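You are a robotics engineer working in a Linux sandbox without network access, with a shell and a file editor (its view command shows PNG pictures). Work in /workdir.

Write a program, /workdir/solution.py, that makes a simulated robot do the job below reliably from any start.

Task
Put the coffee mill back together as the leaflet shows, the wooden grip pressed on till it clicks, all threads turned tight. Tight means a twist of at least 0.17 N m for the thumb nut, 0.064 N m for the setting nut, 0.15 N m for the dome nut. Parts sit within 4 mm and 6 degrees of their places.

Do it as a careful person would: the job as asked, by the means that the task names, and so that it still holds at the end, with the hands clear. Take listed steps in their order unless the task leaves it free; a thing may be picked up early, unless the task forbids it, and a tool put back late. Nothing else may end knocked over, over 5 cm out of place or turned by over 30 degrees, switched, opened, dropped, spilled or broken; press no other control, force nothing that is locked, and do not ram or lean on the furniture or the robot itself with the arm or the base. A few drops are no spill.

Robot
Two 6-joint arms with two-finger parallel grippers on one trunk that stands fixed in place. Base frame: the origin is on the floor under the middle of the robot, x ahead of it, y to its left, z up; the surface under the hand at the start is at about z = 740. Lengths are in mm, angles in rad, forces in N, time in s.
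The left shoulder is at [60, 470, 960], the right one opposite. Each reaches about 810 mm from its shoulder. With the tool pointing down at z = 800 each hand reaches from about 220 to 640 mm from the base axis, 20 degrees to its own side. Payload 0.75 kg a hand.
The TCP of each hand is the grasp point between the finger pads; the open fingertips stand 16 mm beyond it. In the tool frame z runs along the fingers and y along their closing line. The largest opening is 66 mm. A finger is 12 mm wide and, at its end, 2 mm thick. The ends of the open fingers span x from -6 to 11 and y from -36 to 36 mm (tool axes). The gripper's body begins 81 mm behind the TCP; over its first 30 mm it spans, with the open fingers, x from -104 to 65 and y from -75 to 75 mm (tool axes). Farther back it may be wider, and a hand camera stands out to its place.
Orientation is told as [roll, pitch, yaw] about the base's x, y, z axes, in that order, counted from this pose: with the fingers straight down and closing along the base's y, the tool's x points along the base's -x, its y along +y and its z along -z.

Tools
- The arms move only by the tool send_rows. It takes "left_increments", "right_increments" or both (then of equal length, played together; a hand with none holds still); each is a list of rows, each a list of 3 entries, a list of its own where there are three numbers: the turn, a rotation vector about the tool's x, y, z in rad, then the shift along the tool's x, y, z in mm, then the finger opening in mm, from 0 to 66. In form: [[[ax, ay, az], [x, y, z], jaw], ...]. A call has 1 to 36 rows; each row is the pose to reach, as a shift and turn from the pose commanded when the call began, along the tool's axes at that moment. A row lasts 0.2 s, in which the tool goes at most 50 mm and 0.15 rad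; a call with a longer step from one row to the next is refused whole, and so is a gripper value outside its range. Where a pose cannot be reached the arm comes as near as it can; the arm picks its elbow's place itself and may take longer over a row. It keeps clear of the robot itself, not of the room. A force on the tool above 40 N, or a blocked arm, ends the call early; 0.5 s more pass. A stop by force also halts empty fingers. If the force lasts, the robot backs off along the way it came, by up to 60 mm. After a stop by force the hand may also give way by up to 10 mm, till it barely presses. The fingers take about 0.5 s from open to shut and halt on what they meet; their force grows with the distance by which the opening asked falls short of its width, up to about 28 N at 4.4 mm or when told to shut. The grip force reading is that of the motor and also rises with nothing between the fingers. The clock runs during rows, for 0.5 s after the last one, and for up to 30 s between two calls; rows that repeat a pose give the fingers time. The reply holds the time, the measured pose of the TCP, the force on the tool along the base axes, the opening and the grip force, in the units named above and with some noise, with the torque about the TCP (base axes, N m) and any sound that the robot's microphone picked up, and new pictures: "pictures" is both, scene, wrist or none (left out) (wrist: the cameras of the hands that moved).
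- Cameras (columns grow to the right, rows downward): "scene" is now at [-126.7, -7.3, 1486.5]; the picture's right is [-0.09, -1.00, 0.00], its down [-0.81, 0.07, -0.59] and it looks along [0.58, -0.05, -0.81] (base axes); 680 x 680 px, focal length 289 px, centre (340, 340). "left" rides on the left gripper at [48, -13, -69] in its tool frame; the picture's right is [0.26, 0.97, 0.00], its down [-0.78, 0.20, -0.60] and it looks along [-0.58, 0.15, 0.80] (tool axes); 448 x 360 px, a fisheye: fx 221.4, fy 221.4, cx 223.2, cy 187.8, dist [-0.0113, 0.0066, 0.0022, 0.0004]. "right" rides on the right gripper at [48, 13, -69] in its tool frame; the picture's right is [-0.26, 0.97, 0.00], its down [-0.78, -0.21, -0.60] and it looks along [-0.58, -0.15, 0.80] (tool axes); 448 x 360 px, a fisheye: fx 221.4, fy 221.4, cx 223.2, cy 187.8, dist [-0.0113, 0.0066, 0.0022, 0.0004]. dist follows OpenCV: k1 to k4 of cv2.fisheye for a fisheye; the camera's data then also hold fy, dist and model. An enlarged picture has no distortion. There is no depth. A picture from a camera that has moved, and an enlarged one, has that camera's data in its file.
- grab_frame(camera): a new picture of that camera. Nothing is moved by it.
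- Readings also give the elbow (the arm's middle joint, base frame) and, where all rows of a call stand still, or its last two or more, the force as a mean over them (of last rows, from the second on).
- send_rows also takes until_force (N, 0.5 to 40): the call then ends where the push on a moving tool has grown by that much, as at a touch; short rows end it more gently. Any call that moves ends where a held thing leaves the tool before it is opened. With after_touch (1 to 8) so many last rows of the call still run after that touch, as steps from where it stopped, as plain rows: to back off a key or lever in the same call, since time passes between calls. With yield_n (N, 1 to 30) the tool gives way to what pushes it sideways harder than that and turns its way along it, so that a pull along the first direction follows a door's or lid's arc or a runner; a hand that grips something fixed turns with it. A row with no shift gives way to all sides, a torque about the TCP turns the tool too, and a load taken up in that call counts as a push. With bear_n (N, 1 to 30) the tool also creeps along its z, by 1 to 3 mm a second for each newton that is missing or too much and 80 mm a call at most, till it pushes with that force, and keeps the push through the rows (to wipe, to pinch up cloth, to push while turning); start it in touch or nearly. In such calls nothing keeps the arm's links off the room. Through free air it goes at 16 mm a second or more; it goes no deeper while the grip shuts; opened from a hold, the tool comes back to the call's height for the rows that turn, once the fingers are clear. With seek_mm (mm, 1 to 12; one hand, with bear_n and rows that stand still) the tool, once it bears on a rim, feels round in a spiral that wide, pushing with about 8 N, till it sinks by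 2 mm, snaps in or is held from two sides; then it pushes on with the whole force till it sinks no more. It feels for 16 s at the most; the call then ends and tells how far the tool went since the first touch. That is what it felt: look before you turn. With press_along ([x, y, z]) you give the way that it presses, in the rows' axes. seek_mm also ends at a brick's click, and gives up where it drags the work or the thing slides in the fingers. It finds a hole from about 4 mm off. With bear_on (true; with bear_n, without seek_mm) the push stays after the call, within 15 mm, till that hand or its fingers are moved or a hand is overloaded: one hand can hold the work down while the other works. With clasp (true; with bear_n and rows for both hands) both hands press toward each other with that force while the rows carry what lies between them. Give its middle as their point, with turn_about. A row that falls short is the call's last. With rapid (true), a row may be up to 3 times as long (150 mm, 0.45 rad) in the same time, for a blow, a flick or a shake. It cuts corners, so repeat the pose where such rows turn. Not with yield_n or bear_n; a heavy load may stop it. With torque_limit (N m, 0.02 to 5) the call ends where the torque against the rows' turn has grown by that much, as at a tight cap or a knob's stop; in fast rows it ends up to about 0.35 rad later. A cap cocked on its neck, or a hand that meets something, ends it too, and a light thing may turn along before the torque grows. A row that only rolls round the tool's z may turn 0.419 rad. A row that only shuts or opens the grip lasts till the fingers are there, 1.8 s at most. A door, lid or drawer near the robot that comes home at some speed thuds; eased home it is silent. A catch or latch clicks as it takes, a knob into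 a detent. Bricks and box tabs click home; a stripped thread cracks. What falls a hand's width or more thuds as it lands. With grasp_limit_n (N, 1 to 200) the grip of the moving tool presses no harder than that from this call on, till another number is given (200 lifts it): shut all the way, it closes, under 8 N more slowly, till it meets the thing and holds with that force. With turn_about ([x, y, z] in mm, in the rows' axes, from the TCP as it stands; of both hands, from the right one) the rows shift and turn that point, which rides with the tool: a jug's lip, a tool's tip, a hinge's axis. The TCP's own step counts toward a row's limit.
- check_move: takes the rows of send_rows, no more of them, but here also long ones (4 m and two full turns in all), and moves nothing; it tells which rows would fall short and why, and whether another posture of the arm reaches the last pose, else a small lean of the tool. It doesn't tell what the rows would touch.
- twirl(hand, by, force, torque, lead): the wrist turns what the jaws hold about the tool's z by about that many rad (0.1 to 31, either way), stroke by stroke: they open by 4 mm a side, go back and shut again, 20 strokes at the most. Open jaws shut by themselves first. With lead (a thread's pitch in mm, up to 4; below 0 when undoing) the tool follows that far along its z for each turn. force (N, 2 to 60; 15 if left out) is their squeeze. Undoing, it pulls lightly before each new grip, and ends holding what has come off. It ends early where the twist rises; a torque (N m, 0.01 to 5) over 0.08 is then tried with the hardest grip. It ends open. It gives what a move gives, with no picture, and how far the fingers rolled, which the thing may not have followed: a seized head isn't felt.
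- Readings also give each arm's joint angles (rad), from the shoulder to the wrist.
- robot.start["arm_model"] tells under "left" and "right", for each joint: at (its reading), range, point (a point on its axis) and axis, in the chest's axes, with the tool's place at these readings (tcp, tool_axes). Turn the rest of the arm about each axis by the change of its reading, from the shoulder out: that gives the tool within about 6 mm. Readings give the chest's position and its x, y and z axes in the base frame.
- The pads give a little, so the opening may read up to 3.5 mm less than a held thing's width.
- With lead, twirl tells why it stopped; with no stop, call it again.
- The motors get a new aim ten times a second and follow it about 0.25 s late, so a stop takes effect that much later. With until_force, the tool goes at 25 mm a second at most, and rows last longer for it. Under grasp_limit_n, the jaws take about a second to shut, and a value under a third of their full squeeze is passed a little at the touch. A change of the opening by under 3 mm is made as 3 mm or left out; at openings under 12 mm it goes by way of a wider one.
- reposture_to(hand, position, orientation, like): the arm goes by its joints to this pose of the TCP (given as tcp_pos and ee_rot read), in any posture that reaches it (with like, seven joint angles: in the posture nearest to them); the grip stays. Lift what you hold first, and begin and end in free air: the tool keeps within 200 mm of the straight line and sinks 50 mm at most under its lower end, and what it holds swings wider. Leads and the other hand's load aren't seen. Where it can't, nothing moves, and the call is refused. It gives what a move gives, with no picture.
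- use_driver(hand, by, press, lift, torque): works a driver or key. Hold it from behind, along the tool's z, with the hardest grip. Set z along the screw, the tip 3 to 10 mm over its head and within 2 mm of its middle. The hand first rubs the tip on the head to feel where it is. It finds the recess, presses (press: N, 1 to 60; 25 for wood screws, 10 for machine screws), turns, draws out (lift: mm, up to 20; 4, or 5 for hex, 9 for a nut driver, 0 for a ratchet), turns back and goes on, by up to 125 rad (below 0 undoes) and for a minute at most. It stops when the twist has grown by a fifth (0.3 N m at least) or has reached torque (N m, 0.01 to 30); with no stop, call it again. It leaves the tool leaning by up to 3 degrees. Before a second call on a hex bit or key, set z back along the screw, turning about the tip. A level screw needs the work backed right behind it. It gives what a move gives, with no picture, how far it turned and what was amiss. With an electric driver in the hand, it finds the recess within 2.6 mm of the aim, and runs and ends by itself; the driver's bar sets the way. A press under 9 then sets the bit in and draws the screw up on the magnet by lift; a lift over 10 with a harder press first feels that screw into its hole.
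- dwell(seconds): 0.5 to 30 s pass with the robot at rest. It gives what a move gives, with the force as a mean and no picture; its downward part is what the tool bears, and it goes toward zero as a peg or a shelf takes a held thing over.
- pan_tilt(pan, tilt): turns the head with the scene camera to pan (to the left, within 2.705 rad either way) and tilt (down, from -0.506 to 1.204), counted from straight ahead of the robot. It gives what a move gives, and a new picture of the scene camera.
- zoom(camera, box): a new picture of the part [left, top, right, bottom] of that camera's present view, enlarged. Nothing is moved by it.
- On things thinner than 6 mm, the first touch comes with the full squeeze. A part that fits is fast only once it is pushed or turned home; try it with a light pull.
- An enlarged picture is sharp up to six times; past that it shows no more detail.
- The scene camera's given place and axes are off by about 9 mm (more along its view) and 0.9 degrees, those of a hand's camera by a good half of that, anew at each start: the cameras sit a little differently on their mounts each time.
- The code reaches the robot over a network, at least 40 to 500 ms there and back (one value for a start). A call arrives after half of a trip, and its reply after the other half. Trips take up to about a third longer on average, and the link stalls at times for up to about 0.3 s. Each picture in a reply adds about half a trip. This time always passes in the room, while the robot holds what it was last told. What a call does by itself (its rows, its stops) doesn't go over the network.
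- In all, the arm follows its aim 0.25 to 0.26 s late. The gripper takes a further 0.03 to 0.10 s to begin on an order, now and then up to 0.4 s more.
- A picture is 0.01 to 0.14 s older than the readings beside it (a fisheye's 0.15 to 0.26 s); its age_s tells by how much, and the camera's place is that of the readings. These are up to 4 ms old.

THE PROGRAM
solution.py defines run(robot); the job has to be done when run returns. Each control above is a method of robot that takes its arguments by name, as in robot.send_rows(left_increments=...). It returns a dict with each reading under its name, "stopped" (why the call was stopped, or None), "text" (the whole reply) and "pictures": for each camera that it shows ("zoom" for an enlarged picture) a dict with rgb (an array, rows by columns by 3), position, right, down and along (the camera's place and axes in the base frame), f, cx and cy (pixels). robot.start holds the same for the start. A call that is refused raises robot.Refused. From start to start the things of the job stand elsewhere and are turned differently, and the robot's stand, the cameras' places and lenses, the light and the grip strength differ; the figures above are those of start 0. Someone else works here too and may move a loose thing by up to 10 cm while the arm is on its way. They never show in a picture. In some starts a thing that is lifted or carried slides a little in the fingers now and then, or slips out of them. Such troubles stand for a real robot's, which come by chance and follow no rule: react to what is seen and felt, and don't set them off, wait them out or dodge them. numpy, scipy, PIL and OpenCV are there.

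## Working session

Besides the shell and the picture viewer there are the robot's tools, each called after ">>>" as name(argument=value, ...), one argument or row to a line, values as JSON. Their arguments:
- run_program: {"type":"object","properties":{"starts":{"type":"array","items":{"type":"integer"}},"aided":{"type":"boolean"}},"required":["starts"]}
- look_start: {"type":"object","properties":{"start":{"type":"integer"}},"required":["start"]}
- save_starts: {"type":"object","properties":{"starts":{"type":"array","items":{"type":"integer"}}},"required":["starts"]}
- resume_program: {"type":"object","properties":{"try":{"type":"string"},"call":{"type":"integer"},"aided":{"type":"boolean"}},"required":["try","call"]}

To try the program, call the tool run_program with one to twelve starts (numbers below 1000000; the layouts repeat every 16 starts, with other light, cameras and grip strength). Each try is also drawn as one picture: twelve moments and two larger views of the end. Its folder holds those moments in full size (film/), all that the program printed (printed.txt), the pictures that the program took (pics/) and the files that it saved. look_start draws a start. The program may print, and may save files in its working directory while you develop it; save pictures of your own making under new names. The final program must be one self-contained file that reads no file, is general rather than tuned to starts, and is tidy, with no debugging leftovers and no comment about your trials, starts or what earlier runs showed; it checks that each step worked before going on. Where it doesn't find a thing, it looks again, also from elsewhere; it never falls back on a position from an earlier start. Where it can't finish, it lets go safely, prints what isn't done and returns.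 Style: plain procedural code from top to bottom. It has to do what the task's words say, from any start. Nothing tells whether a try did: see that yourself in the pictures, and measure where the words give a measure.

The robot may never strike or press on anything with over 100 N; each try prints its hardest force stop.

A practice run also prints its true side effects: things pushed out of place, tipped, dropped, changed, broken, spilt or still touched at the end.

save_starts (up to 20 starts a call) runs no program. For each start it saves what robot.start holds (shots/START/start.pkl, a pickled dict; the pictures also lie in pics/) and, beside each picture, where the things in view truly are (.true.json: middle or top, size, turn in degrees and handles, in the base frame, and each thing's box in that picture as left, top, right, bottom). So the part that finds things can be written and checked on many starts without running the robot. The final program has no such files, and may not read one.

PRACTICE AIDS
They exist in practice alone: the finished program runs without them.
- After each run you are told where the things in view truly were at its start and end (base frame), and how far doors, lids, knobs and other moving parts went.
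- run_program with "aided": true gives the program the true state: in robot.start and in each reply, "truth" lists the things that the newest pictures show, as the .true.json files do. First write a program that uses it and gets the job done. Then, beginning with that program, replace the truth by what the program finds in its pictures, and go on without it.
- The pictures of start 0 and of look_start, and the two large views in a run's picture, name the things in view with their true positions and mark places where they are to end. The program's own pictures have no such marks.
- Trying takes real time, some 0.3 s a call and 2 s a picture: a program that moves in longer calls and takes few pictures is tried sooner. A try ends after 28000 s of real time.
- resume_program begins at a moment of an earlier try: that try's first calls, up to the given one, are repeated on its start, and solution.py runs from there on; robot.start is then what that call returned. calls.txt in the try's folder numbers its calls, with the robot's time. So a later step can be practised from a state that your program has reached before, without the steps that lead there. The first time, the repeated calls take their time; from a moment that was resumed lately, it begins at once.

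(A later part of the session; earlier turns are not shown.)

```bash
cd /workdir && cat src/6_look.py
```

```text
# ---------------------------------------------------------------- looking

SCENE = {}  # the scene camera: its given pose, its rig and its whole view


def scene_view(left, top, right, bottom):
    picture = call('zoom', camera='scene', box=[float(left), float(top), float(right), float(bottom)])['pictures']['zoom']
    return view_of(picture, SCENE['rig'], inv(SCENE['given']) @ camera_of(picture))


def table_views(down=0):
    """Three enlarged pictures that cover the work area, with the hands out of the way."""
    park(*ARMS)
    f, (cx, cy) = SCENE['view']['f'], SCENE['view']['centre']
    return [scene_view(cx + f * (side - .26), cy + f * (down - .26), cx + f * (side + .26), cy + f * (down + .26))
            for side in (-.36, 0, .36)]


def hand_view(hand, place=None, radius=0):
    """A picture of the hand's camera: whole, or enlarged round a ball at a place."""
    arm = ARMS[hand]
    if place is None:
        picture = call('grab_frame', camera=hand)['pictures'][hand]
    else:
        lens = arm['lens']
        middle = apply(inv(tool(hand) @ arm['mount'] @ lens['mount']), place)
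        half = np.clip(lens['f'] * np.arctan(radius / norm(middle)), 55, 130)
        at = np.clip(pixel(lens, middle), half + 1, lens['size'] - half - 1)
        picture = call('zoom', camera=hand, box=np.r_[at - half, at + half].tolist())['pictures']['zoom']
    screens = [(FINGERS[side], flat(y=side * reading(hand, 'width') / 2)) for side in FINGERS]
    if arm['held']:
        screens.append((SHAPES[kind_of(arm['held'])], inv(arm['grip'])))
    return view_of(picture, piece(tool(hand)), arm['mount'] @ inv(read_pose(hand)) @ camera_of(picture), screens)


def find_all():
    """Finds every part from the scene camera and gives the pictures."""
    picture = call('pan_tilt', pan=-.06, tilt=.87)['pictures']['scene']
    SCENE.update(given=camera_of(picture), rig=piece(camera_of(picture)))
    SCENE['view'] = view_of(picture, SCENE['rig'], np.eye(4))
    views = table_views()
    for good, reach in ((.5, 48), (.5, 180), (.4, 180)):
        for name in [*TINTS, 'thumb 2']:
            for height in (10, 0) if name in ON_RESTS else (0,):
                if name not in THINGS:
                    score, pose = search(views, name, stances(name, 0, height, reach))
                    if score > good:
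                        THINGS[name] = pose
        if len(THINGS) > 3:
            adjust(views, (4, 3, 2))
        if len(THINGS) == len(SEATS):
            THINGS['rest'] = THINGS['board'] @ flat(z=-10)
            THINGS['rest 2'] = THINGS['bridge'] @ flat(-27, 0, -10)
            return [dict(view, maps=None, blur=None) for view in views]
        views = table_views(.08 if good == .5 and reach == 48 else -.04)
    raise Mishap('not found: ' + ', '.join(name for name in SEATS if name not in THINGS))


def adjust(views, reaches):
    """Fits all parts and all cameras' rigs together."""
    pieces = {name: part(name, loose_spread(name, pose, 30, 1 if name in ON_RESTS else .1))
              for name, pose in THINGS.items() if name in SEATS}
    rig = SCENE['rig']
    rig.update(piece(SCENE['given'], spread=(7, 7, 7, .6, .6, .6)), pose=rig['pose'])
    fit(views, list(pieces.values()), reaches)
    rig.update(piece(rig['pose']))
    for rest, name in (('rest', 'board'), ('rest 2', 'bridge')):
        if rest in THINGS:
            THINGS[rest] = pieces[name]['pose'] @ inv(THINGS[name]) @ THINGS[rest]
    THINGS.update({name: thing['pose'] for name, thing in pieces.items()})


def find_mount(hand):
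    """Finds how the hand's camera sits, from where it sees the fingertips."""
    arm = ARMS[hand]
    arm['lens'] = hand_view(hand)
    rig = piece(arm['lens']['mount'], spread=(5, 5, 5, .5, .5, .5))
    views, pieces = [], []
    for opening in (14, 40, 66):
        half = set_jaw(hand, opening) / 2
        call('dwell', seconds=.5)
        view = hand_view(hand, apply(tool(hand), [0, 0, -6]), 42)
        pieces.append(piece(np.eye(4), [(FINGERTIPS[side], flat(y=side * half)) for side in FINGERTIPS],
                            (.02, .02, .02, 0, 0, 0)))
        views.append(dict(view, rig=rig, mount=inv(rig['pose']) @ view['mount'], screens=(), shows=pieces[-1:]))
    shifts = grid(span(16, 1), span(16, 1), span(22, 1.4))
    scores = sum(agreement(view, *outline(view, [tips], 8)[0], shifts @ eye(view)[:3, :3])
                 for view, tips in zip(views, pieces))
    rig['pose'] = frame(-shifts[scores.argmax()]) @ rig['pose']
    fit(views, pieces, (6, 4, 3, 2))
    if rig['score'] < .4:
        raise Mishap(f'the {hand} camera does not show the fingers where they should be')
    arm['mount'] = rig['pose'] @ inv(rig['guess'])


def solve_errors(hand, views):
    """Sets the arm's errors so that its joint readings give the poses that its camera saw."""
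    usual = np.r_[np.radians([1, 1, 1.3, 2.5, 1.7, 2.5]), 8, 8, 2]

    def misses(scaled):
        return np.concatenate([scaled] + [change_to(view['rig']['pose'], true_pose(hand, view['joints'], scaled * usual))
                                          * [1.4, 1.4, 1.4, 300, 300, 300] for view in views])

    ARMS[hand]['errors'] = least_squares(misses, ARMS[hand]['errors'] / usual, loss='soft_l1', f_scale=2).x * usual


def place_view(hand, view):
    """Finds where the hand was from the parts that its picture shows, and tells whether that worked."""
    view['rig'] = piece(true_pose(hand, view['joints']), spread=(15, 15, 15, 4, 4, 4))
    pieces = [part(name, (.7, .7, 0, 0, 0, .3)) for name in SEATS]
    swivel(view, pieces)
    fit([view], pieces, (8, 6, 4, 3, 2))
    return view['rig']['score'] > .62 and view['rig']['seen'] > 120


def calibrate(scene_views):
    """Looks at the parts from several poses of each hand, to find how far its joint readings are off."""
    shots = {}
    for hand in ARMS:
        side, views, good = np.sign(SHOULDERS[hand][1]), [], []
        for x, y, z, yaw, tilt in ((470, 140, 1000, 20, 0), (600, 190, 960, -20, 24), (570, 40, 960, 50, 30),
                                   (440, 270, 930, -10, 0), (400, 60, 930, -50, 0), (300, 10, 950, 10, -8)):
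            travel(hand, aim([x, side * y, z], -side * yaw, tilt))
            if not views:
                find_mount(hand)
            views.append(dict(hand_view(hand), joints=joints(hand)))
            if place_view(hand, views[-1]):
                good.append(views[-1])
                solve_errors(hand, good)
        good += [view for view in views if view['rig']['score'] <= .62 and place_view(hand, view)]
        if len(good) < 3:
            raise Mishap(f'the {hand} camera does not show the parts where they should be')
        shots[hand] = good
        park(hand)
    for view in shots['left'] + shots['right']:
        view['rig']['spread'] *= 5
    adjust(scene_views + shots['left'] + shots['right'], (3, 2, 2))
    for hand in ARMS:
        solve_errors(hand, shots[hand])
    drift = np.mean([arm['errors'][6:] for arm in ARMS.values()], 0) * [1, 1, 0]
    for arm in ARMS.values():
        arm['errors'][6:] -= drift
    THINGS.update({name: frame(-drift) @ pose for name, pose in THINGS.items()})
    SCENE['rig'].update(piece(frame(-drift) @ SCENE['rig']['pose']))


def close_view(hand, dots, margin=14):
    middle = (dots.min(0) + dots.max(0)) / 2
    return hand_view(hand, middle, norm(dots - middle, axis=1).max() + margin)


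def locate(hand, name):
    """Finds a loose part in a close picture from the hand, and tells whether it is about where it was."""
    kind, pose = kind_of(name), THINGS[name]
    yaws = directions(name) if kind in FLATS else span(3 * (kind in SYMMETRY), 1.5)
    thing = match(close_view(hand, dots_of(name)), name, pose, grid(span(12, .6), span(12, .6), (-2, 0, 2)),
                  grid([0], [0], span(16, 2) if tilt_of(pose) > 1 else yaws))
    there = thing['score'] > (.45 if norm(thing['pose'][:3, 3] - pose[:3, 3]) < 4 else .55)
    if there:
        THINGS[name] = thing['pose']
    return there


def examine(name):
    """Looks closely at how a part lies, and at the things right beside it. Tells whether the part is there."""
    own = cKDTree(dots_of(name))
    views = {key: [] for key in (name, *THINGS) if key not in BUILT and own.query(dots_of(key))[0].min() < 22}
    for hand in hover_over([*middle_of(name)[:2], own.maxes[2]], max(50, size_of(name) - 15)):
        for key in views:
            if key == name or not locate(hand, key):
                views[key].append(close_view(hand, dots_of(key), 26))
    return name in [key for key in views if len(views[key]) == 2 and recognise(views[key], key)]


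def outlooks(near):
    """Pictures of the table, set by set: from the scene camera, and from a hand over the places hidden from that."""
    yield table_views()
    for number, (x, y) in enumerate([near[:2], (410, 0), (260, -190), (260, 190), (450, -440), (450, 400)]):
        if number == 2:
            yield table_views(.1)
        yield [hand_view(hand, [x, y, TABLE], 150) for hand in hover_over([x, y, TABLE], 170)]


def find_again(name):
    """Looks for a part that has left its place: first near that, then all over the table."""
    last, decoys = THINGS[name], []
    for views in outlooks(middle_of(name)):
        for area in ((middle_of(name, last), (150, 150)), (), ()):
            score, pose = search_any_way_up(views, name, *area, decoys=decoys)
            if score > .45:
                THINGS[name] = pose
                if examine(name):
                    return
                THINGS[name] = last
                decoys.append(middle_of(name, pose))
            elif not area:
                break
    raise Mishap(f'the {name} is nowhere to be seen')


def locate_load(hand):
    """Finds how the held part sits in the fingers, and gives the degrees by which it has tipped in them."""
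    arm, pinch, tries = ARMS[hand], frame([3, 0, 9]), []
    kind, view = kind_of(arm['held']), close_view(hand, dots_of(arm['held'], tool(hand) @ inv(arm['grip'])))
    view.update(rig=piece(np.eye(4)), screens=view['screens'][:2])
    for wide in (False, True):
        load = piece(pinch, [(SHAPES[kind], inv(arm['grip'] @ pinch))], (2, .8, 1, *np.add((1, 3, 2), 5 * wide)))
        slide(view, load, [], grid(span(7 + 4 * wide, .5), span(1.5, .5), span(6 + 4 * wide, 1)),
              grid(span(12 * wide, 6), span(6 + 15 * wide, 3), span(16 * wide * (kind in SYMMETRY), 4)))
        load['guess'] = frame(load['pose'][:3, 3] * [1, 0, 1])
        fit([view], [load])
        tries.append((load['score'] - .08 * wide, load['pose']))
        if load['score'] > .68:
            break
    score, pose = max(tries, key=lambda entry: entry[0])
    if score < .45:
        raise Mishap(f'the {arm["held"]} does not sit in the fingers as it should')
    before, arm['grip'] = arm['grip'], arm['grip'] @ pinch @ inv(pose)
    return tilt_of(before @ inv(arm['grip']))


def vantage(hand, pose, marks):
    """A pose near the given one from which the camera sees the marks past the fingers and their load."""
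    arm = ARMS[hand]
    to_camera, load = inv(arm['mount'] @ arm['lens']['mount']), dots_of(arm['held'], inv(arm['grip']))
    fingers = [dots + [0, side * arm['width'] / 2, 0] for side, dots in FINGER_DOTS.items()]
    screens, around = cKDTree(unit(apply(to_camera, np.vstack([load, *fingers])))), cKDTree(obstacles(arm['held']))

    def cost(step):
        rays = unit(apply(to_camera @ inv(pose), marks - step))
        free = np.minimum(screens.query(rays)[0], .75 - np.arccos(rays[:, 2]))
        return strain(hand, frame(step) @ pose) + norm(step) - 1200 * np.clip(free, .05, .15).sum()

    def room(step):
        there = frame(step) @ pose
        return min(*gaps(there, arm['width'], around.data), around.query(apply(there, load[::3]), 1, 0, 2, 13)[0].min(), 12)

    for step in sorted(grid(span(108, 9), span(108, 9), (0, 18)), key=cost):
        if min(room(step), room(step / 2)) >= room(0 * step):
            return frame(step) @ pose


def seat_of(name, yaw=None):
    """The pose in which a part belongs on the mill; a round part may have another yaw."""
    seat = THINGS['crank'] @ flat(0, -80.2, 5.3) if name == 'grip' else THINGS['case'] @ SEATS[name]
    return seat if yaw is None else seat @ flat(yaw=yaw - yaw_of(seat))


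def telling_shapes(name):
    """Once the ring is in, all work is on the mill's top, and of what is under the board only the studs count."""
    if 'ring' in BUILT and name in ('case', 'tray'):
        return [SHAPES['studs']] * (name == 'case')
    return [SHAPES[kind_of(name)]]


def locate_mill(view, loose=(), shifts=grid(span(3, .3), span(3, .3), [0]), yaws=(0,), reach=15):
    """Fits the mill to a picture, as a whole and then part by part, and gives the parts' pieces.

    The mill may be off by the reach, and the loose parts by any of the shifts and yaws.
    """
    within = {name: inv(THINGS['case']) @ THINGS[name] for name in BUILT}
    mill = piece(flat(*THINGS['case'][:2, 3], TABLE, yaw_of(THINGS['case'])),
                 [(shape, within[name]) for name in BUILT if name not in loose for shape in telling_shapes(name)],
                 (reach / 4, reach / 4, 2, .3, .3, reach / 8))
    hiding, aside, spin = [part(name) for name in loose], span(reach, .5 + reach / 75), min(reach, 45)
    slide(view, mill, hiding, grid(aside, aside, (-2, 0, 2)), grid([0], [0], span(spin - 12, spin / 10)))
    fit([view], [mill, *hiding], (5, 3))
    if mill['score'] < .4:
        raise Mishap('the mill is not where it was')
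    THINGS.update({name: mill['pose'] @ within[name] for name in BUILT})
    pieces = {name: piece(THINGS[name], [(shape, np.eye(4)) for shape in telling_shapes(name)], PLAY[kind_of(name)])
              for name in BUILT}
    for name in loose:
        others = [piece(pieces[key]['pose'], pieces[key]['shapes']) for key in BUILT if key != name]
        slide(view, pieces[name], others, shifts, grid([0], [0], yaws))
    for name, thing in pieces.items():
        thing['guess'] = seat_of(name, yaw_of(thing['pose']))
    fit([view], list(pieces.values()))
    THINGS.update({name: thing['pose'] for name, thing in pieces.items()})
    return pieces


def survey(reach=45):
    """Finds the mill, and the way that its crank points, from the scene camera."""
    park(*ARMS)
    at = pixel(SCENE['view'], apply(inv(eye(SCENE['view'])), THINGS['case'][:3, 3] + [0, 0, 110]))
    view, loose = scene_view(*at - 43 - reach / 3, *at + 43 + reach / 3), [name for name in BUILT if name == 'crank']
    pieces = locate_mill(view, loose, grid([0], [0], span(4, 2)), all_round(120), reach)
    if any(pieces[name]['score'] < .5 for name in loose):
        raise Mishap('the crank is not on the spindle')


def locate_crank(hand):
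    """The crank's pose as a level hand sees it. Such a hand's readings are further off, most of all in height."""
    crank = THINGS['crank']
    view = hand_view(hand, apply(crank, [0, -50, 12]), 60)
    group = piece(crank, [(SHAPES[name], inv(crank) @ THINGS[name]) for name in BUILT[BUILT.index('setting'):]],
                  (5, 5, 5, 2, 2, 3))
    slide(view, group, [], grid(span(12, 1), span(12, 1), span(12, 1)), grid([0], [0], span(4, 2)))
    fit([view], [group])
    if group['score'] < .35:
        raise Mishap('the crank is not where it was')
    return group['pose']
```

```bash
cd /workdir && cat src/4_arm.py; cat src/9_dev.py; ls runs | tail -40
```

```text
# ---------------------------------------------------------------- the arms

SHOULDERS = {'left': np.array([60., 470, 960]), 'right': np.array([60., -470, 960])}
UPPER_ARM, FOREARM, HAND = 305.85, 300.0, 199.7
LOWEST, HIGHEST = np.array([-3, -1.2, .4, -2.2, .35, -2.6]), np.array([3, 1.41, 2.7, 2.2, 2.1, 2.6])
GIVE = np.array([5, 5, 5, 30, 30, 30]) / 1000  # rad for each N m
DOWN = np.diag([-1., 1, -1])
ROBOT = {}  # the link to the robot and its latest readings
ARMS = {hand: dict(errors=np.zeros(9),  # of the six joint readings and of the shoulder's place
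                   mount=np.eye(4),  # how the hand's camera is off its given place
                   command=None,  # the joint angles last commanded
                   goal=None,  # the joint angles that they were to bring about
                   way=np.zeros(6),  # the direction in which each joint last went, against its friction
                   bias=np.zeros(6),  # what else each joint trails by, as under a load
                   held=None,  # the name of the part in the fingers
                   grip=None,  # the tool's pose in that part's frame
                   origin=None,  # where that part was taken from
                   jaw=66.0, width=0.0, barring=False) for hand in SHOULDERS}


class Mishap(Exception):
    """A step didn't go as planned."""


def succeeds(action, *arguments):
    try:
        action(*arguments)
    except Mishap as mishap:
        print(f'Setback: {mishap}.')
        return False
    return True


def call(control, **arguments):
    try:
        reply = getattr(ROBOT['link'], control)(**arguments)
    except ROBOT['link'].Refused as refusal:
        raise Mishap(f'{control} was refused: {refusal}') from None
    if 'left_tcp_pos' in reply:
        ROBOT['now'] = reply
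    return reply


def reading(hand, what):
    return ROBOT['now'][f'{hand}_{what}']


def aim(place, yaw, tilt=0):
    """The tool's pose with the fingers tilted from straight down toward the direction yaw (degrees)."""
    return frame(place, turn([0, 0, np.radians(yaw)]) @ turn([0, -np.radians(tilt), 0]) @ DOWN)


def chain(hand, angles):
    """A point on each joint's axis, the axes, and the tool's pose."""
    axes, axis_list = np.eye(3), []
    for angle, about in zip(angles, (2, 1, 1, 2, 1, 2)):
        axis_list.append(axes[:, about])
        axes = axes @ turn(np.eye(3)[about] * angle)
    shoulder = SHOULDERS[hand]
    elbow = shoulder + UPPER_ARM * turn(axis_list[1] * angles[1])[:, 2]
    wrist = elbow + FOREARM * axis_list[3]
    points = np.array([shoulder, shoulder, elbow, wrist, wrist, wrist])
    return points, np.array(axis_list), frame(wrist + HAND * axes[:, 2], axes)


def forward(hand, angles):
    return chain(hand, angles)[2]


def inverse(hand, pose):
    wrist = pose[:3, 3] - HAND * pose[:3, 2] - SHOULDERS[hand]
    elbow = np.arccos(min(1, (wrist @ wrist - UPPER_ARM ** 2 - FOREARM ** 2) / (2 * UPPER_ARM * FOREARM)))
    swing = np.arctan2(wrist[1], wrist[0])
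    lean = np.arccos(wrist[2] / norm(wrist)) - np.arctan2(FOREARM * np.sin(elbow), UPPER_ARM + FOREARM * np.cos(elbow))
    rest = (turn([0, 0, swing]) @ turn([0, lean + elbow, 0])).T @ pose[:3, :3]
    return np.array([swing, lean, elbow, np.arctan2(rest[1, 2], rest[0, 2]), np.arccos(np.clip(rest[2, 2], -1, 1)),
                     np.arctan2(rest[2, 1], -rest[2, 0])])


def true_pose(hand, angles, errors=None):
    errors = ARMS[hand]['errors'] if errors is None else errors
    return frame(errors[6:]) @ forward(hand, angles + errors[:6])


def angles_for(hand, pose):
    errors = ARMS[hand]['errors']
    return inverse(hand, frame(-errors[6:]) @ pose) - errors[:6]


def read_pose(hand):
    return frame(reading(hand, 'tcp_pos'), Rotation.from_euler('xyz', reading(hand, 'ee_rot')).as_matrix() @ DOWN)


def joints(hand):
    return inverse(hand, read_pose(hand))


def tool(hand):
    return true_pose(hand, joints(hand))


def lag(hand, angles):
    """How far the soft joints trail their command: by friction, by the links' weight and by the load."""
    points, axes, pose = chain(hand, angles)
    weight = np.zeros(6)
    for mass, middle, borne_by in ((.8, points[1:3].mean(0), 2), (.9, points[2:4].mean(0), 3),
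                                   (.9, apply(pose, [-12, 0, -115]), 6)):
        weight[:borne_by] += (axes * np.cross(middle - points, [0, 0, -.00981 * mass])).sum(1)[:borne_by]
    friction = ARMS[hand]['way'] * [4, 3 + 1.25 * abs(weight[1]), 8, 2.6, 2.1, 5]
    return (friction - weight * [0, 2.45, 2.75, 10, 6, 0]) / 1000 + ARMS[hand]['bias']


def learn_lag(hand):
    """Takes what the arm now trails by as what it will trail by on its further way."""
    arm = ARMS[hand]
    arm['goal'] = joints(hand)
    arm['bias'] += arm['command'] - arm['goal'] - lag(hand, arm['goal'])


def anchor(hand):
    """Commands the present pose outright, so that the rows that follow start from a known command."""
    arm = ARMS[hand]
    arm.update(goal=joints(hand), way=np.zeros(6), bias=np.zeros(6))
    command = arm['goal'] + lag(hand, arm['goal'])
    pose = forward(hand, command)
    call('reposture_to', hand=hand, position=pose[:3, 3].tolist(), like=reading(hand, 'joint angles'),
         orientation=Rotation.from_matrix(pose[:3, :3] @ DOWN).as_euler('xyz').tolist())
    arm['command'] = command


def lost_load(hand):
    return ARMS[hand]['held'] and reading(hand, 'width') < .4 * ARMS[hand]['width'] - .5


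def send(hand, commands, **options):
    """Sends one row for each set of joint angles. Tells whether the torque limit among the options ended the call."""
    arm = ARMS[hand]
    for first in range(0, len(commands), 36):
        start = inv(forward(hand, arm['command']))
        steps = [change_to(start @ forward(hand, angles), np.eye(4)) for angles in commands[first:first + 36]]
        rows = [[step[3:].tolist(), step[:3].tolist(), float(arm['jaw'])] for step in steps]
        reply = call('send_rows', **{f'{hand}_increments': rows}, **options)
        arm['command'] = commands[first:first + 36][-1]
        if reply['stopped'] or 'out of reach' in reply['text']:
            arm['command'] = joints(hand)
            anchor(hand)
        if reply['stopped']:
            if 'torque' not in reply['stopped']:
                raise Mishap(reply['stopped'])
            return True
    if lost_load(hand):
        raise Mishap(f'the {arm["held"]} left the fingers')
    return False


def wait_till_still(hand):
    for _ in range(12):
        before = joints(hand)
        call('dwell', seconds=.5)
        if np.abs(joints(hand) - before).max() < .004:
            return


def follow(hand, path, settle=True):
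    """Leads the joints through a list of angles. To settle, the command ends where friction keeps them still."""
    arm, commands = ARMS[hand], []
    for angles in path:
        arm['way'] = np.clip(arm['way'] + (angles - arm['goal']) / .002, -1, 1)
        arm['goal'] = angles
        commands.append(angles + lag(hand, angles))
    if settle:
        arm['way'] = np.zeros(6)
        commands += [commands[-1], arm['goal'] + lag(hand, arm['goal'])]
    send(hand, commands)
    if np.abs(joints(hand) - arm['goal']).max() > .03:
        wait_till_still(hand)


def path_between(hand, start, end, speed, straight):
    """Joint angles, row by row, that ease from start to end at no more than speed mm a row."""
    first = forward(hand, start)
    change = change_to(forward(hand, end), first)

    def on_the_way(share):
        return inverse(hand, nudged(first, share * change)) if straight else start + share * (end - start)

    poses = [forward(hand, on_the_way(share)) for share in np.linspace(0, 1, 9)]
    steps = np.array([change_to(b, a) for a, b in zip(poses, poses[1:])])
    rows = max(norm(steps[:, :3], axis=1).max() / speed, norm(steps[:, 3:], axis=1).max() / min(.12, speed / 170),
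               np.abs(end - start).max() / 8 / .16)
    count = int(np.ceil(4 * np.pi * rows + .01))
    return [on_the_way((1 - np.cos(np.pi * (i + 1) / count)) / 2) for i in range(count)]


def move(hand, pose, speed=8, settle=True):
    follow(hand, path_between(hand, ARMS[hand]['goal'], angles_for(hand, pose), speed, True), settle)


def move_exactly(hand, pose, speed=8):
    move(hand, pose, speed)
    if np.abs(pose[:3, 3] - tool(hand)[:3, 3]).max() > 1.5:
        learn_lag(hand)
        move(hand, pose, 5)


def trim(hand, pose):
    """Brings the fingertips onto their line by the wrist alone, whose joints stick the least."""
    for _ in range(3):
        miss = apply(inv(tool(hand)) @ pose, [0, 0, 10])[:2]
        if norm(miss) < .7:
            return
        _, axes, now = chain(hand, joints(hand))
        change = np.linalg.solve((HAND + 10) * (np.cross(axes[3:5], now[:3, 2]) @ now[:3, :2]).T, miss)
        send(hand, [ARMS[hand]['command'] + np.r_[0, 0, 0, change, 0]])
        ARMS[hand]['goal'] = joints(hand)


def shift(hand, by, rows=1):
    """Shifts the command as it stands; against something solid that makes about 0.6 N for each mm."""
    start = forward(hand, ARMS[hand]['command'])
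    send(hand, [inverse(hand, frame(np.multiply(by, (i + 1) / rows)) @ start) for i in range(rows)])
    ARMS[hand]['goal'] = joints(hand)


def roll(hand, angle, rate=.4, **options):
    """Turns the wrist, clockwise as seen from behind the tool."""
    count = int(abs(angle) / rate) + 1
    start = ARMS[hand]['command']
    stopped = send(hand, [start + np.eye(6)[5] * angle * (i + 1) / count for i in range(count)], **options)
    ARMS[hand]['goal'] = joints(hand)
    return stopped


def set_jaw(hand, opening):
    ARMS[hand]['jaw'] = min(66, opening)
    send(hand, [ARMS[hand]['command']] * 2)
    return reading(hand, 'width')


def press(hand, force):
    """Bears straight down on what the tool touches, by straining the soft joints as that force does."""
    arm = ARMS[hand]
    points, axes, pose = chain(hand, joints(hand))
    give = GIVE * (axes * np.cross(pose[:3, 3] - points, [0, 0, -force / 1000])).sum(1)
    arm.update(goal=joints(hand), way=np.zeros(6), bias=np.zeros(6))
    send(hand, np.linspace(arm['command'], arm['goal'] + lag(hand, arm['goal']) + give, 4)[1:])


def glide(hand, pose, depth, point, step=1.2, force=4.0):
    """Sinks in small steps till the tool is depth below the pose, keeping a point of the tool on its line.

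    Gives False where something bears the tool with the force before it gets there.
    """
    outward = turn([0, 0, joints(hand)[0]])
    free, least, before, push = [], np.inf, np.inf, 3
    for count in range(90):
        out, aside, above = (apply(tool(hand), point) - apply(pose, point)) @ outward
        if above < -depth:
            return True
        least = min(least, above + step * count)
        late = above + step * count - least
        if late < 2 and len(free) < 8:
            free.append(reading(hand, 'force')[2])
        if late > 1.5 * force + 10 or late > force + 2.5 and reading(hand, 'force')[2] > np.median(free) + force:
            break
        least += .1
        push = min(6, push + .7) if abs(aside) > 1 and abs(aside - before) < .25 else 3  # the shoulder sticks
        before, wound = aside, 500 * (ARMS[hand]['command'][0] - joints(hand)[0])
        shift(hand, outward @ [np.clip(-.3 * out, -.2, .2) * step,
                               -.6 * aside - push * np.clip(aside / .6, -1, 1) - wound, -step])
    return False



# ================================================================ development hook
import time as _time, pickle as _pickle, base64 as _b64, traceback as _tb, resource as _res
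np.set_printoptions(precision=1, suppress=True, linewidth=220)
cv2.setNumThreads(1)
_N = {'mill case': 'case', 'grounds tray': 'tray', 'top board': 'board', 'burr ring': 'ring', 'burr spindle': 'spindle', 'red hopper': 'hopper', 'iron bridge': 'bridge', 'white spacer': 'spacer', 'mill crank': 'crank', 'brass collar': 'collar', 'thumb nut': 'thumb', 'setting nut': 'setting', 'dome nut': 'dome', 'wooden grip': 'grip'}
_D = dict(n=0, truth=[], log=[], view=None, fit=None, pic=None)
_G = globals()
def _p(*a): print(f"[{_D['n']} {ROBOT['now'].get('t', 0):.0f}s]", *a, file=_D['f'], flush=True)
def _wrap(name):
    def deco(f):
        if name in _G:
            old = _G[name]; _G[name] = lambda *a, **k: f(old, *a, **k)
    return deco
def _desc(T): return f"{T[:3,3]} az{(np.degrees(np.arctan2(T[1,1],T[0,1]))+90)%360-180:.0f}/t{-np.degrees(np.arcsin(T[2,0])):.0f}"
def _err(name, pose=None):
    pose = THINGS[name] if pose is None else pose; k = kind_of(name); V = SHAPES[k]['corners']
    c = apply(pose, (V.min(0) + V.max(0)) / 2); T = [t for t in _D['truth'] if _N.get(t['name']) == k]
    if not T: return f'{name} {pose[:3,3]} y{yaw_of(pose):.1f} t{tilt_of(pose):.1f}'
    t = min(T, key=lambda t: norm(c - t['centre'])); m = 360 / {**SYMMETRY, **FLATS}.get(k, 1e9)
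    return f"{name} {pose[:3,3]} y{yaw_of(pose):.0f} ERR{c - t['centre']} dy{(yaw_of(pose) - t['yaw'] - 90 + m / 2) % m - m / 2:.1f} t{tilt_of(pose):.1f}/{t.get('tilt')}"
@_wrap('call')
def _(old, control, **k):
    r = old(control, **k); _D['n'] += 1
    if r.get('pictures'): _D['truth'] = r.get('truth') or []
    _D['log'].append((_D['n'], control, {'k': list(k)} | {a: b for a, b in r.items() if a not in ('pictures', 'text') and (a != 'truth' or r.get('pictures'))}))
    news = [l for l in r['text'].split('\n') if l and not l.startswith(('left', 'right', 'chest', 'head', 't:', 'stops so', 'picture')) or 'reach' in l]
    if news and control not in ('zoom', 'grab_frame', 'pan_tilt') or r.get('stopped'): _p('NEWS', control, str(news)[:300])
    return r
@_wrap('fit')
def _(old, views, pieces, *a):
    old(views, pieces, *a); _D['fit'] = views, pieces
def _draw(tag, which=-1):
    if not _D['fit']: return
    views, pieces = _D['fit']; view = views[which]
    keep = {k: v for k, v in view.items() if k in ('f', 'centre', 'dist', 'size')}
    names = {id(s): k for k, s in SHAPES.items()}; names.update({id(FINGERS[s]): f'F{s}' for s in FINGERS}); names.update({id(FINGERTIPS[s]): f'T{s}' for s in FINGERS})
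    pk = lambda shapes: [(names[id(s)], o) for s, o in shapes]
    _pickle.dump(dict(keep, n=view.get('n'), rig=view['rig']['pose'], mount=view['mount'], screens=pk(view['screens']), truth=_D['truth'], before=_D.get('before'),
                      pieces=[dict(t, shapes=pk(t['shapes'])) for t in view.get('shows', pieces)]), open(f"v{_D['n']:04d}_{tag.replace(' ', '')}.pkl", 'wb'))
def _state():
    strip = lambda v: {k: x for k, x in v.items() if k in ('f', 'centre', 'dist', 'size', 'mount')}
    return _pickle.dumps(dict(THINGS=THINGS, BUILT=BUILT, WORK=WORK, n=_D['n'], ARMS={h: {k: strip(v) if k == 'lens' else v for k, v in a.items()} for h, a in ARMS.items()},
                              SCENE={k: strip(v) if k == 'view' else v for k, v in SCENE.items()}, now={k: v for k, v in ROBOT['now'].items() if k.startswith(('left', 'right'))}))
@_wrap('view_of')
def _(old, *a):
    _D['before'] = _state(); return dict(old(*a), n=_D['n'])
@_wrap('search')
def _(old, views, name, *a, **k):
    r = old(views, name, *a, **k)
    if not k: _p('search', name, f'{r[0]:.2f}', None if r[1] is None else _err(name, r[1]))
    return r
@_wrap('search_any_way_up')
def _(old, views, name, *a, **k):
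    r = old(views, name, *a, **k); _p('SEARCH', len(views), len(a), f'{r[0]:.2f}', name if r[1] is None else _err(name, r[1]))
    if a and r[1] is not None:
        for i, v in enumerate(views): _D['fit'] = [v], [part(name, (1, 1, 1, 1, 1, 1), r[1])]; _draw(f'sea{i}_' + name)
    return r
@_wrap('match')
def _(old, *a):
    r = old(*a); _D.setdefault('M', []).append(r); return r
@_wrap('recognise')
def _(old, views, name):
    _D['M'] = []; r = old(views, name); M = _D['M']; n = len(M) // 4; L = [(M[k + i], M[k + n + i]) for k in (0, 2 * n) for i in range(n)]
    L.sort(key=lambda p: -evidence(p[0]) - evidence(p[1]))
    _p('EXAMINE', r, _err(name), '|', ' '.join(f"{tilt_of(a['pose']):.0f}:{evidence(a):.0f}+{evidence(b):.0f}" for a, b in L[:5]))
    for i, v in enumerate(views): _D['fit'] = [v], [part(name, (1, 1, 1, 1, 1, 1))]; _draw(f'exa{i}_' + name)
    return r
@_wrap('find_mount')
def _(old, hand):
    try: old(hand)
    finally: _p('mount', hand, change_to(ARMS[hand]['mount'], np.eye(4)) * [1, 1, 1, 57, 57, 57], f"{_D['fit'][0][0]['rig']['score']:.2f}"); _draw('mount', 0)
@_wrap('place_view')
def _(old, hand, view):
    r = old(hand, view); g = view['rig']; _p('place_view', hand, r, f"{g['score']:.2f}/{g['seen']}", change_to(g['pose'], g['guess']) * [1, 1, 1, 57, 57, 57]); _draw('cal'); return r
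@_wrap('solve_errors')
def _(old, hand, views):
    old(hand, views); _D['res' + hand] = np.array([change_to(v['rig']['pose'], true_pose(hand, v['joints'])) * [1, 1, 1, 57, 57, 57] for v in views])
@_wrap('calibrate')
def _(old, views):
    old(views)
    for h in ARMS: _p('errors', h, np.degrees(ARMS[h]['errors'][:6]), ARMS[h]['errors'][6:], 'rms', (_D['res' + h] ** 2).mean(0) ** .5 * [1, 1, 1, 10, 10, 10], len(_D['res' + h]))
    _draw('scene', 1)
    if _D['truth']: call('grab_frame', camera='scene')
    for n in THINGS: _p('  ', _err(n))
@_wrap('locate')
def _(old, hand, name, *a):
    before = THINGS[name]; r = old(hand, name, *a); t = _D['fit'][1][0]
    _p('locate', hand, r, f"{t['score']:.2f}/{t['seen']}", 'moved', change_to(t['pose'], before)[:3], _err(name, t['pose'])); _draw('loc_' + name); return r
@_wrap('locate_load')
def _(old, hand):
    arm = ARMS[hand]; name = arm['held']
    try: return old(hand)
    finally:
        t = _D['fit'][1][0]; _p('load', f"{t['score']:.2f}/{t['seen']}", change_to(t['pose'], frame([3, 0, 9])) * [1, 1, 1, 57, 57, 57], _err(name, tool(hand) @ inv(arm['grip']))); _draw('load_' + name)
@_wrap('locate_mill')
def _(old, view, *a, **k):
    before = THINGS['case']; r = None
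    try: r = old(view, *a, **k); return r
    finally:
        _p('mill', change_to(THINGS['case'], before) * [1, 1, 1, 57, 57, 57], ' '.join(f"{n[:3]} {t['score']:.2f}/{t['seen']}" for n, t in r.items()) if r else _D['fit'][1][0]['score']); _draw('mill')
        for n in dict.fromkeys(['case', *(['spindle'] if 'spindle' in BUILT else []), *BUILT[-1:], *(a[0] if a else [])]): _p('   .', _err(n))
@_wrap('take')
def _(old, hand, name, grip, width):
    try: old(hand, name, grip, width)
    finally: _p('take', hand, name, _desc(tool(hand)), 'miss', change_to(inv(THINGS[name] @ grip) @ tool(hand), np.eye(4)) * [1, 1, 1, 57, 57, 57], 'w', reading(hand, 'width'))
@_wrap('let_go')
def _(old, hand, *a):
    _p('let_go', _desc(tool(hand)), 'w', reading(hand, 'width')); old(hand, *a)
@_wrap('send')
def _(old, hand, *a, **k):
    r = old(hand, *a, **k); _D['log'][-1][2].update(hand=hand, cmd=ARMS[hand]['command'].copy(), q=joints(hand)); return r
@_wrap('grip_nut')
def _(old, hand, name, *a):
    r = old(hand, name, *a); _p('grip_nut', f'h={r:.2f}', 'miss', change_to(tool(hand), nut_grip(hand, name, *a)) * [1, 1, 1, 57, 57, 57], 'w', reading(hand, 'width')); return r
@_wrap('turn_nut')
def _(old, hand, name, *a, **k):
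    T = tool(hand); r = old(hand, name, *a, **k); _p('turn', r, f'q6 {joints(hand)[5]:.2f}', tool(hand)[:3, 3] - T[:3, 3], 'Mz', reading(hand, 'moment')[2], 'Fz', reading(hand, 'force')[2], 'w', reading(hand, 'width')); return r
@_wrap('twist')
def _(old, hand):
    r = old(hand); _p('twist', f'{r:.3f}', [e[2][hand + '_moment'][2] for e in _D['log'][-4:]]); return r
@_wrap('centre_camera')
def _(old, hand, *a):
    m = ARMS[hand]['mount']; old(hand, *a); _p('centre', (ARMS[hand]['mount'] - m)[:3, 3])
@_wrap('locate_crank')
def _(old, hand, *a):
    try: return old(hand, *a)
    finally: t = _D['fit'][1][0]; _p('crank', f"{t['score']:.2f}/{t['seen']}", change_to(t['pose'], t['guess']) * [1, 1, 1, 57, 57, 57], _err('crank', t['pose'])); _draw('crank')
@_wrap('vantage')
def _(old, hand, pose, marks):
    r = old(hand, pose, marks); _p('vantage', (r - pose)[:3, 3], _desc(r)); return r
@_wrap('put_aside')
def _(old, name, *a):
    _p('put_aside', name); old(name, *a)
@_wrap('shift')
def _(old, hand, *a, **k):
    old(hand, *a, **k)
    if 'trace' in _D: _D['trace'].append((tool(hand), reading(hand, 'force')[2]))
@_wrap('glide')
def _(old, hand, pose, depth, point, *a, **k):
    _D['trace'] = [(tool(hand), reading(hand, 'force')[2])]; r = None
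    try: r = old(hand, pose, depth, point, *a, **k); return r
    finally:
        E = np.array([np.r_[apply(T, point) - apply(pose, point), f] for T, f in _D.pop('trace')])[-14:].T
        _p('glide', r, depth, *(['\n     x', E[0], '\n     y', E[1], '\n     z', E[2], '\n     F', E[3]] if not r else ['at0', E[:3, np.abs(E[2]).argmin()], 'end', E[:, -1]]))
_oi = Mishap.__init__
def _mi(self, *a):
    _oi(self, *a); _p('MISHAP', *a); _D['mis'] = _D.get('mis', 0) + 1
    if _D['mis'] > 9: raise RuntimeError(a)
Mishap.__init__ = _mi
def _step(i, title, f):
    def g(*a):
        _D.setdefault(f's{i}', None) or _D.update({f's{i}': open(f'state{i}.pkl', 'wb').write(_state())}); _p(f'======== step {i} {title} cpu {_time.process_time():.0f}'); return f(*a)
    return g
_run = run
def run(robot):
    _D['f'] = open('log.txt', 'w'); ROBOT.update(link=robot, now=robot.start)
    STEPS[:] = [(t, _step(i, t, f), *a) for i, (t, f, *a) in enumerate(STEPS)][_FIRST:_LAST + 1]
    if _STATE:
        S = _pickle.loads(_b64.b64decode(_STATE)); THINGS.update(S['THINGS']); BUILT[:] = S['BUILT']; WORK.update(S['WORK']); SCENE.update(S['SCENE']); _D['n'] = S['n']
        for h in ARMS: ARMS[h].update(S['ARMS'][h])
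        for k, v in S['now'].items(): robot.start.setdefault(k, v)
    try: _G.get('_main', _run)(robot)
    except Exception: print(_tb.format_exc()[-100 if _D.get('mis', 0) > 9 else -700:])
    _pickle.dump(_D['log'], open('calls.pkl', 'wb')); open(f'state{_LAST + 1}.pkl', 'wb').write(_state())
    print('calls', _D['n'], 'cpu', round(_time.process_time()), 'MB', _res.getrusage(0).ru_maxrss // 1024)
052_start7
052_start9
053_start22
053_start30
053_start34
053_start37
053_start39
053_start41
053_start42
053_start43
053_start44
053_start45
053_start47
053_start48
054_start34
055_start0
055_start11
055_start2
055_start3
055_start4
055_start6
055_start7
055_start8
055_start9
056_start0
056_start22
056_start7
056_start8
057_start22
057_start43
057_start49
057_start50
057_start51
057_start52
057_start53
057_start56
057_start58
057_start60
057_start62
057_start7
```

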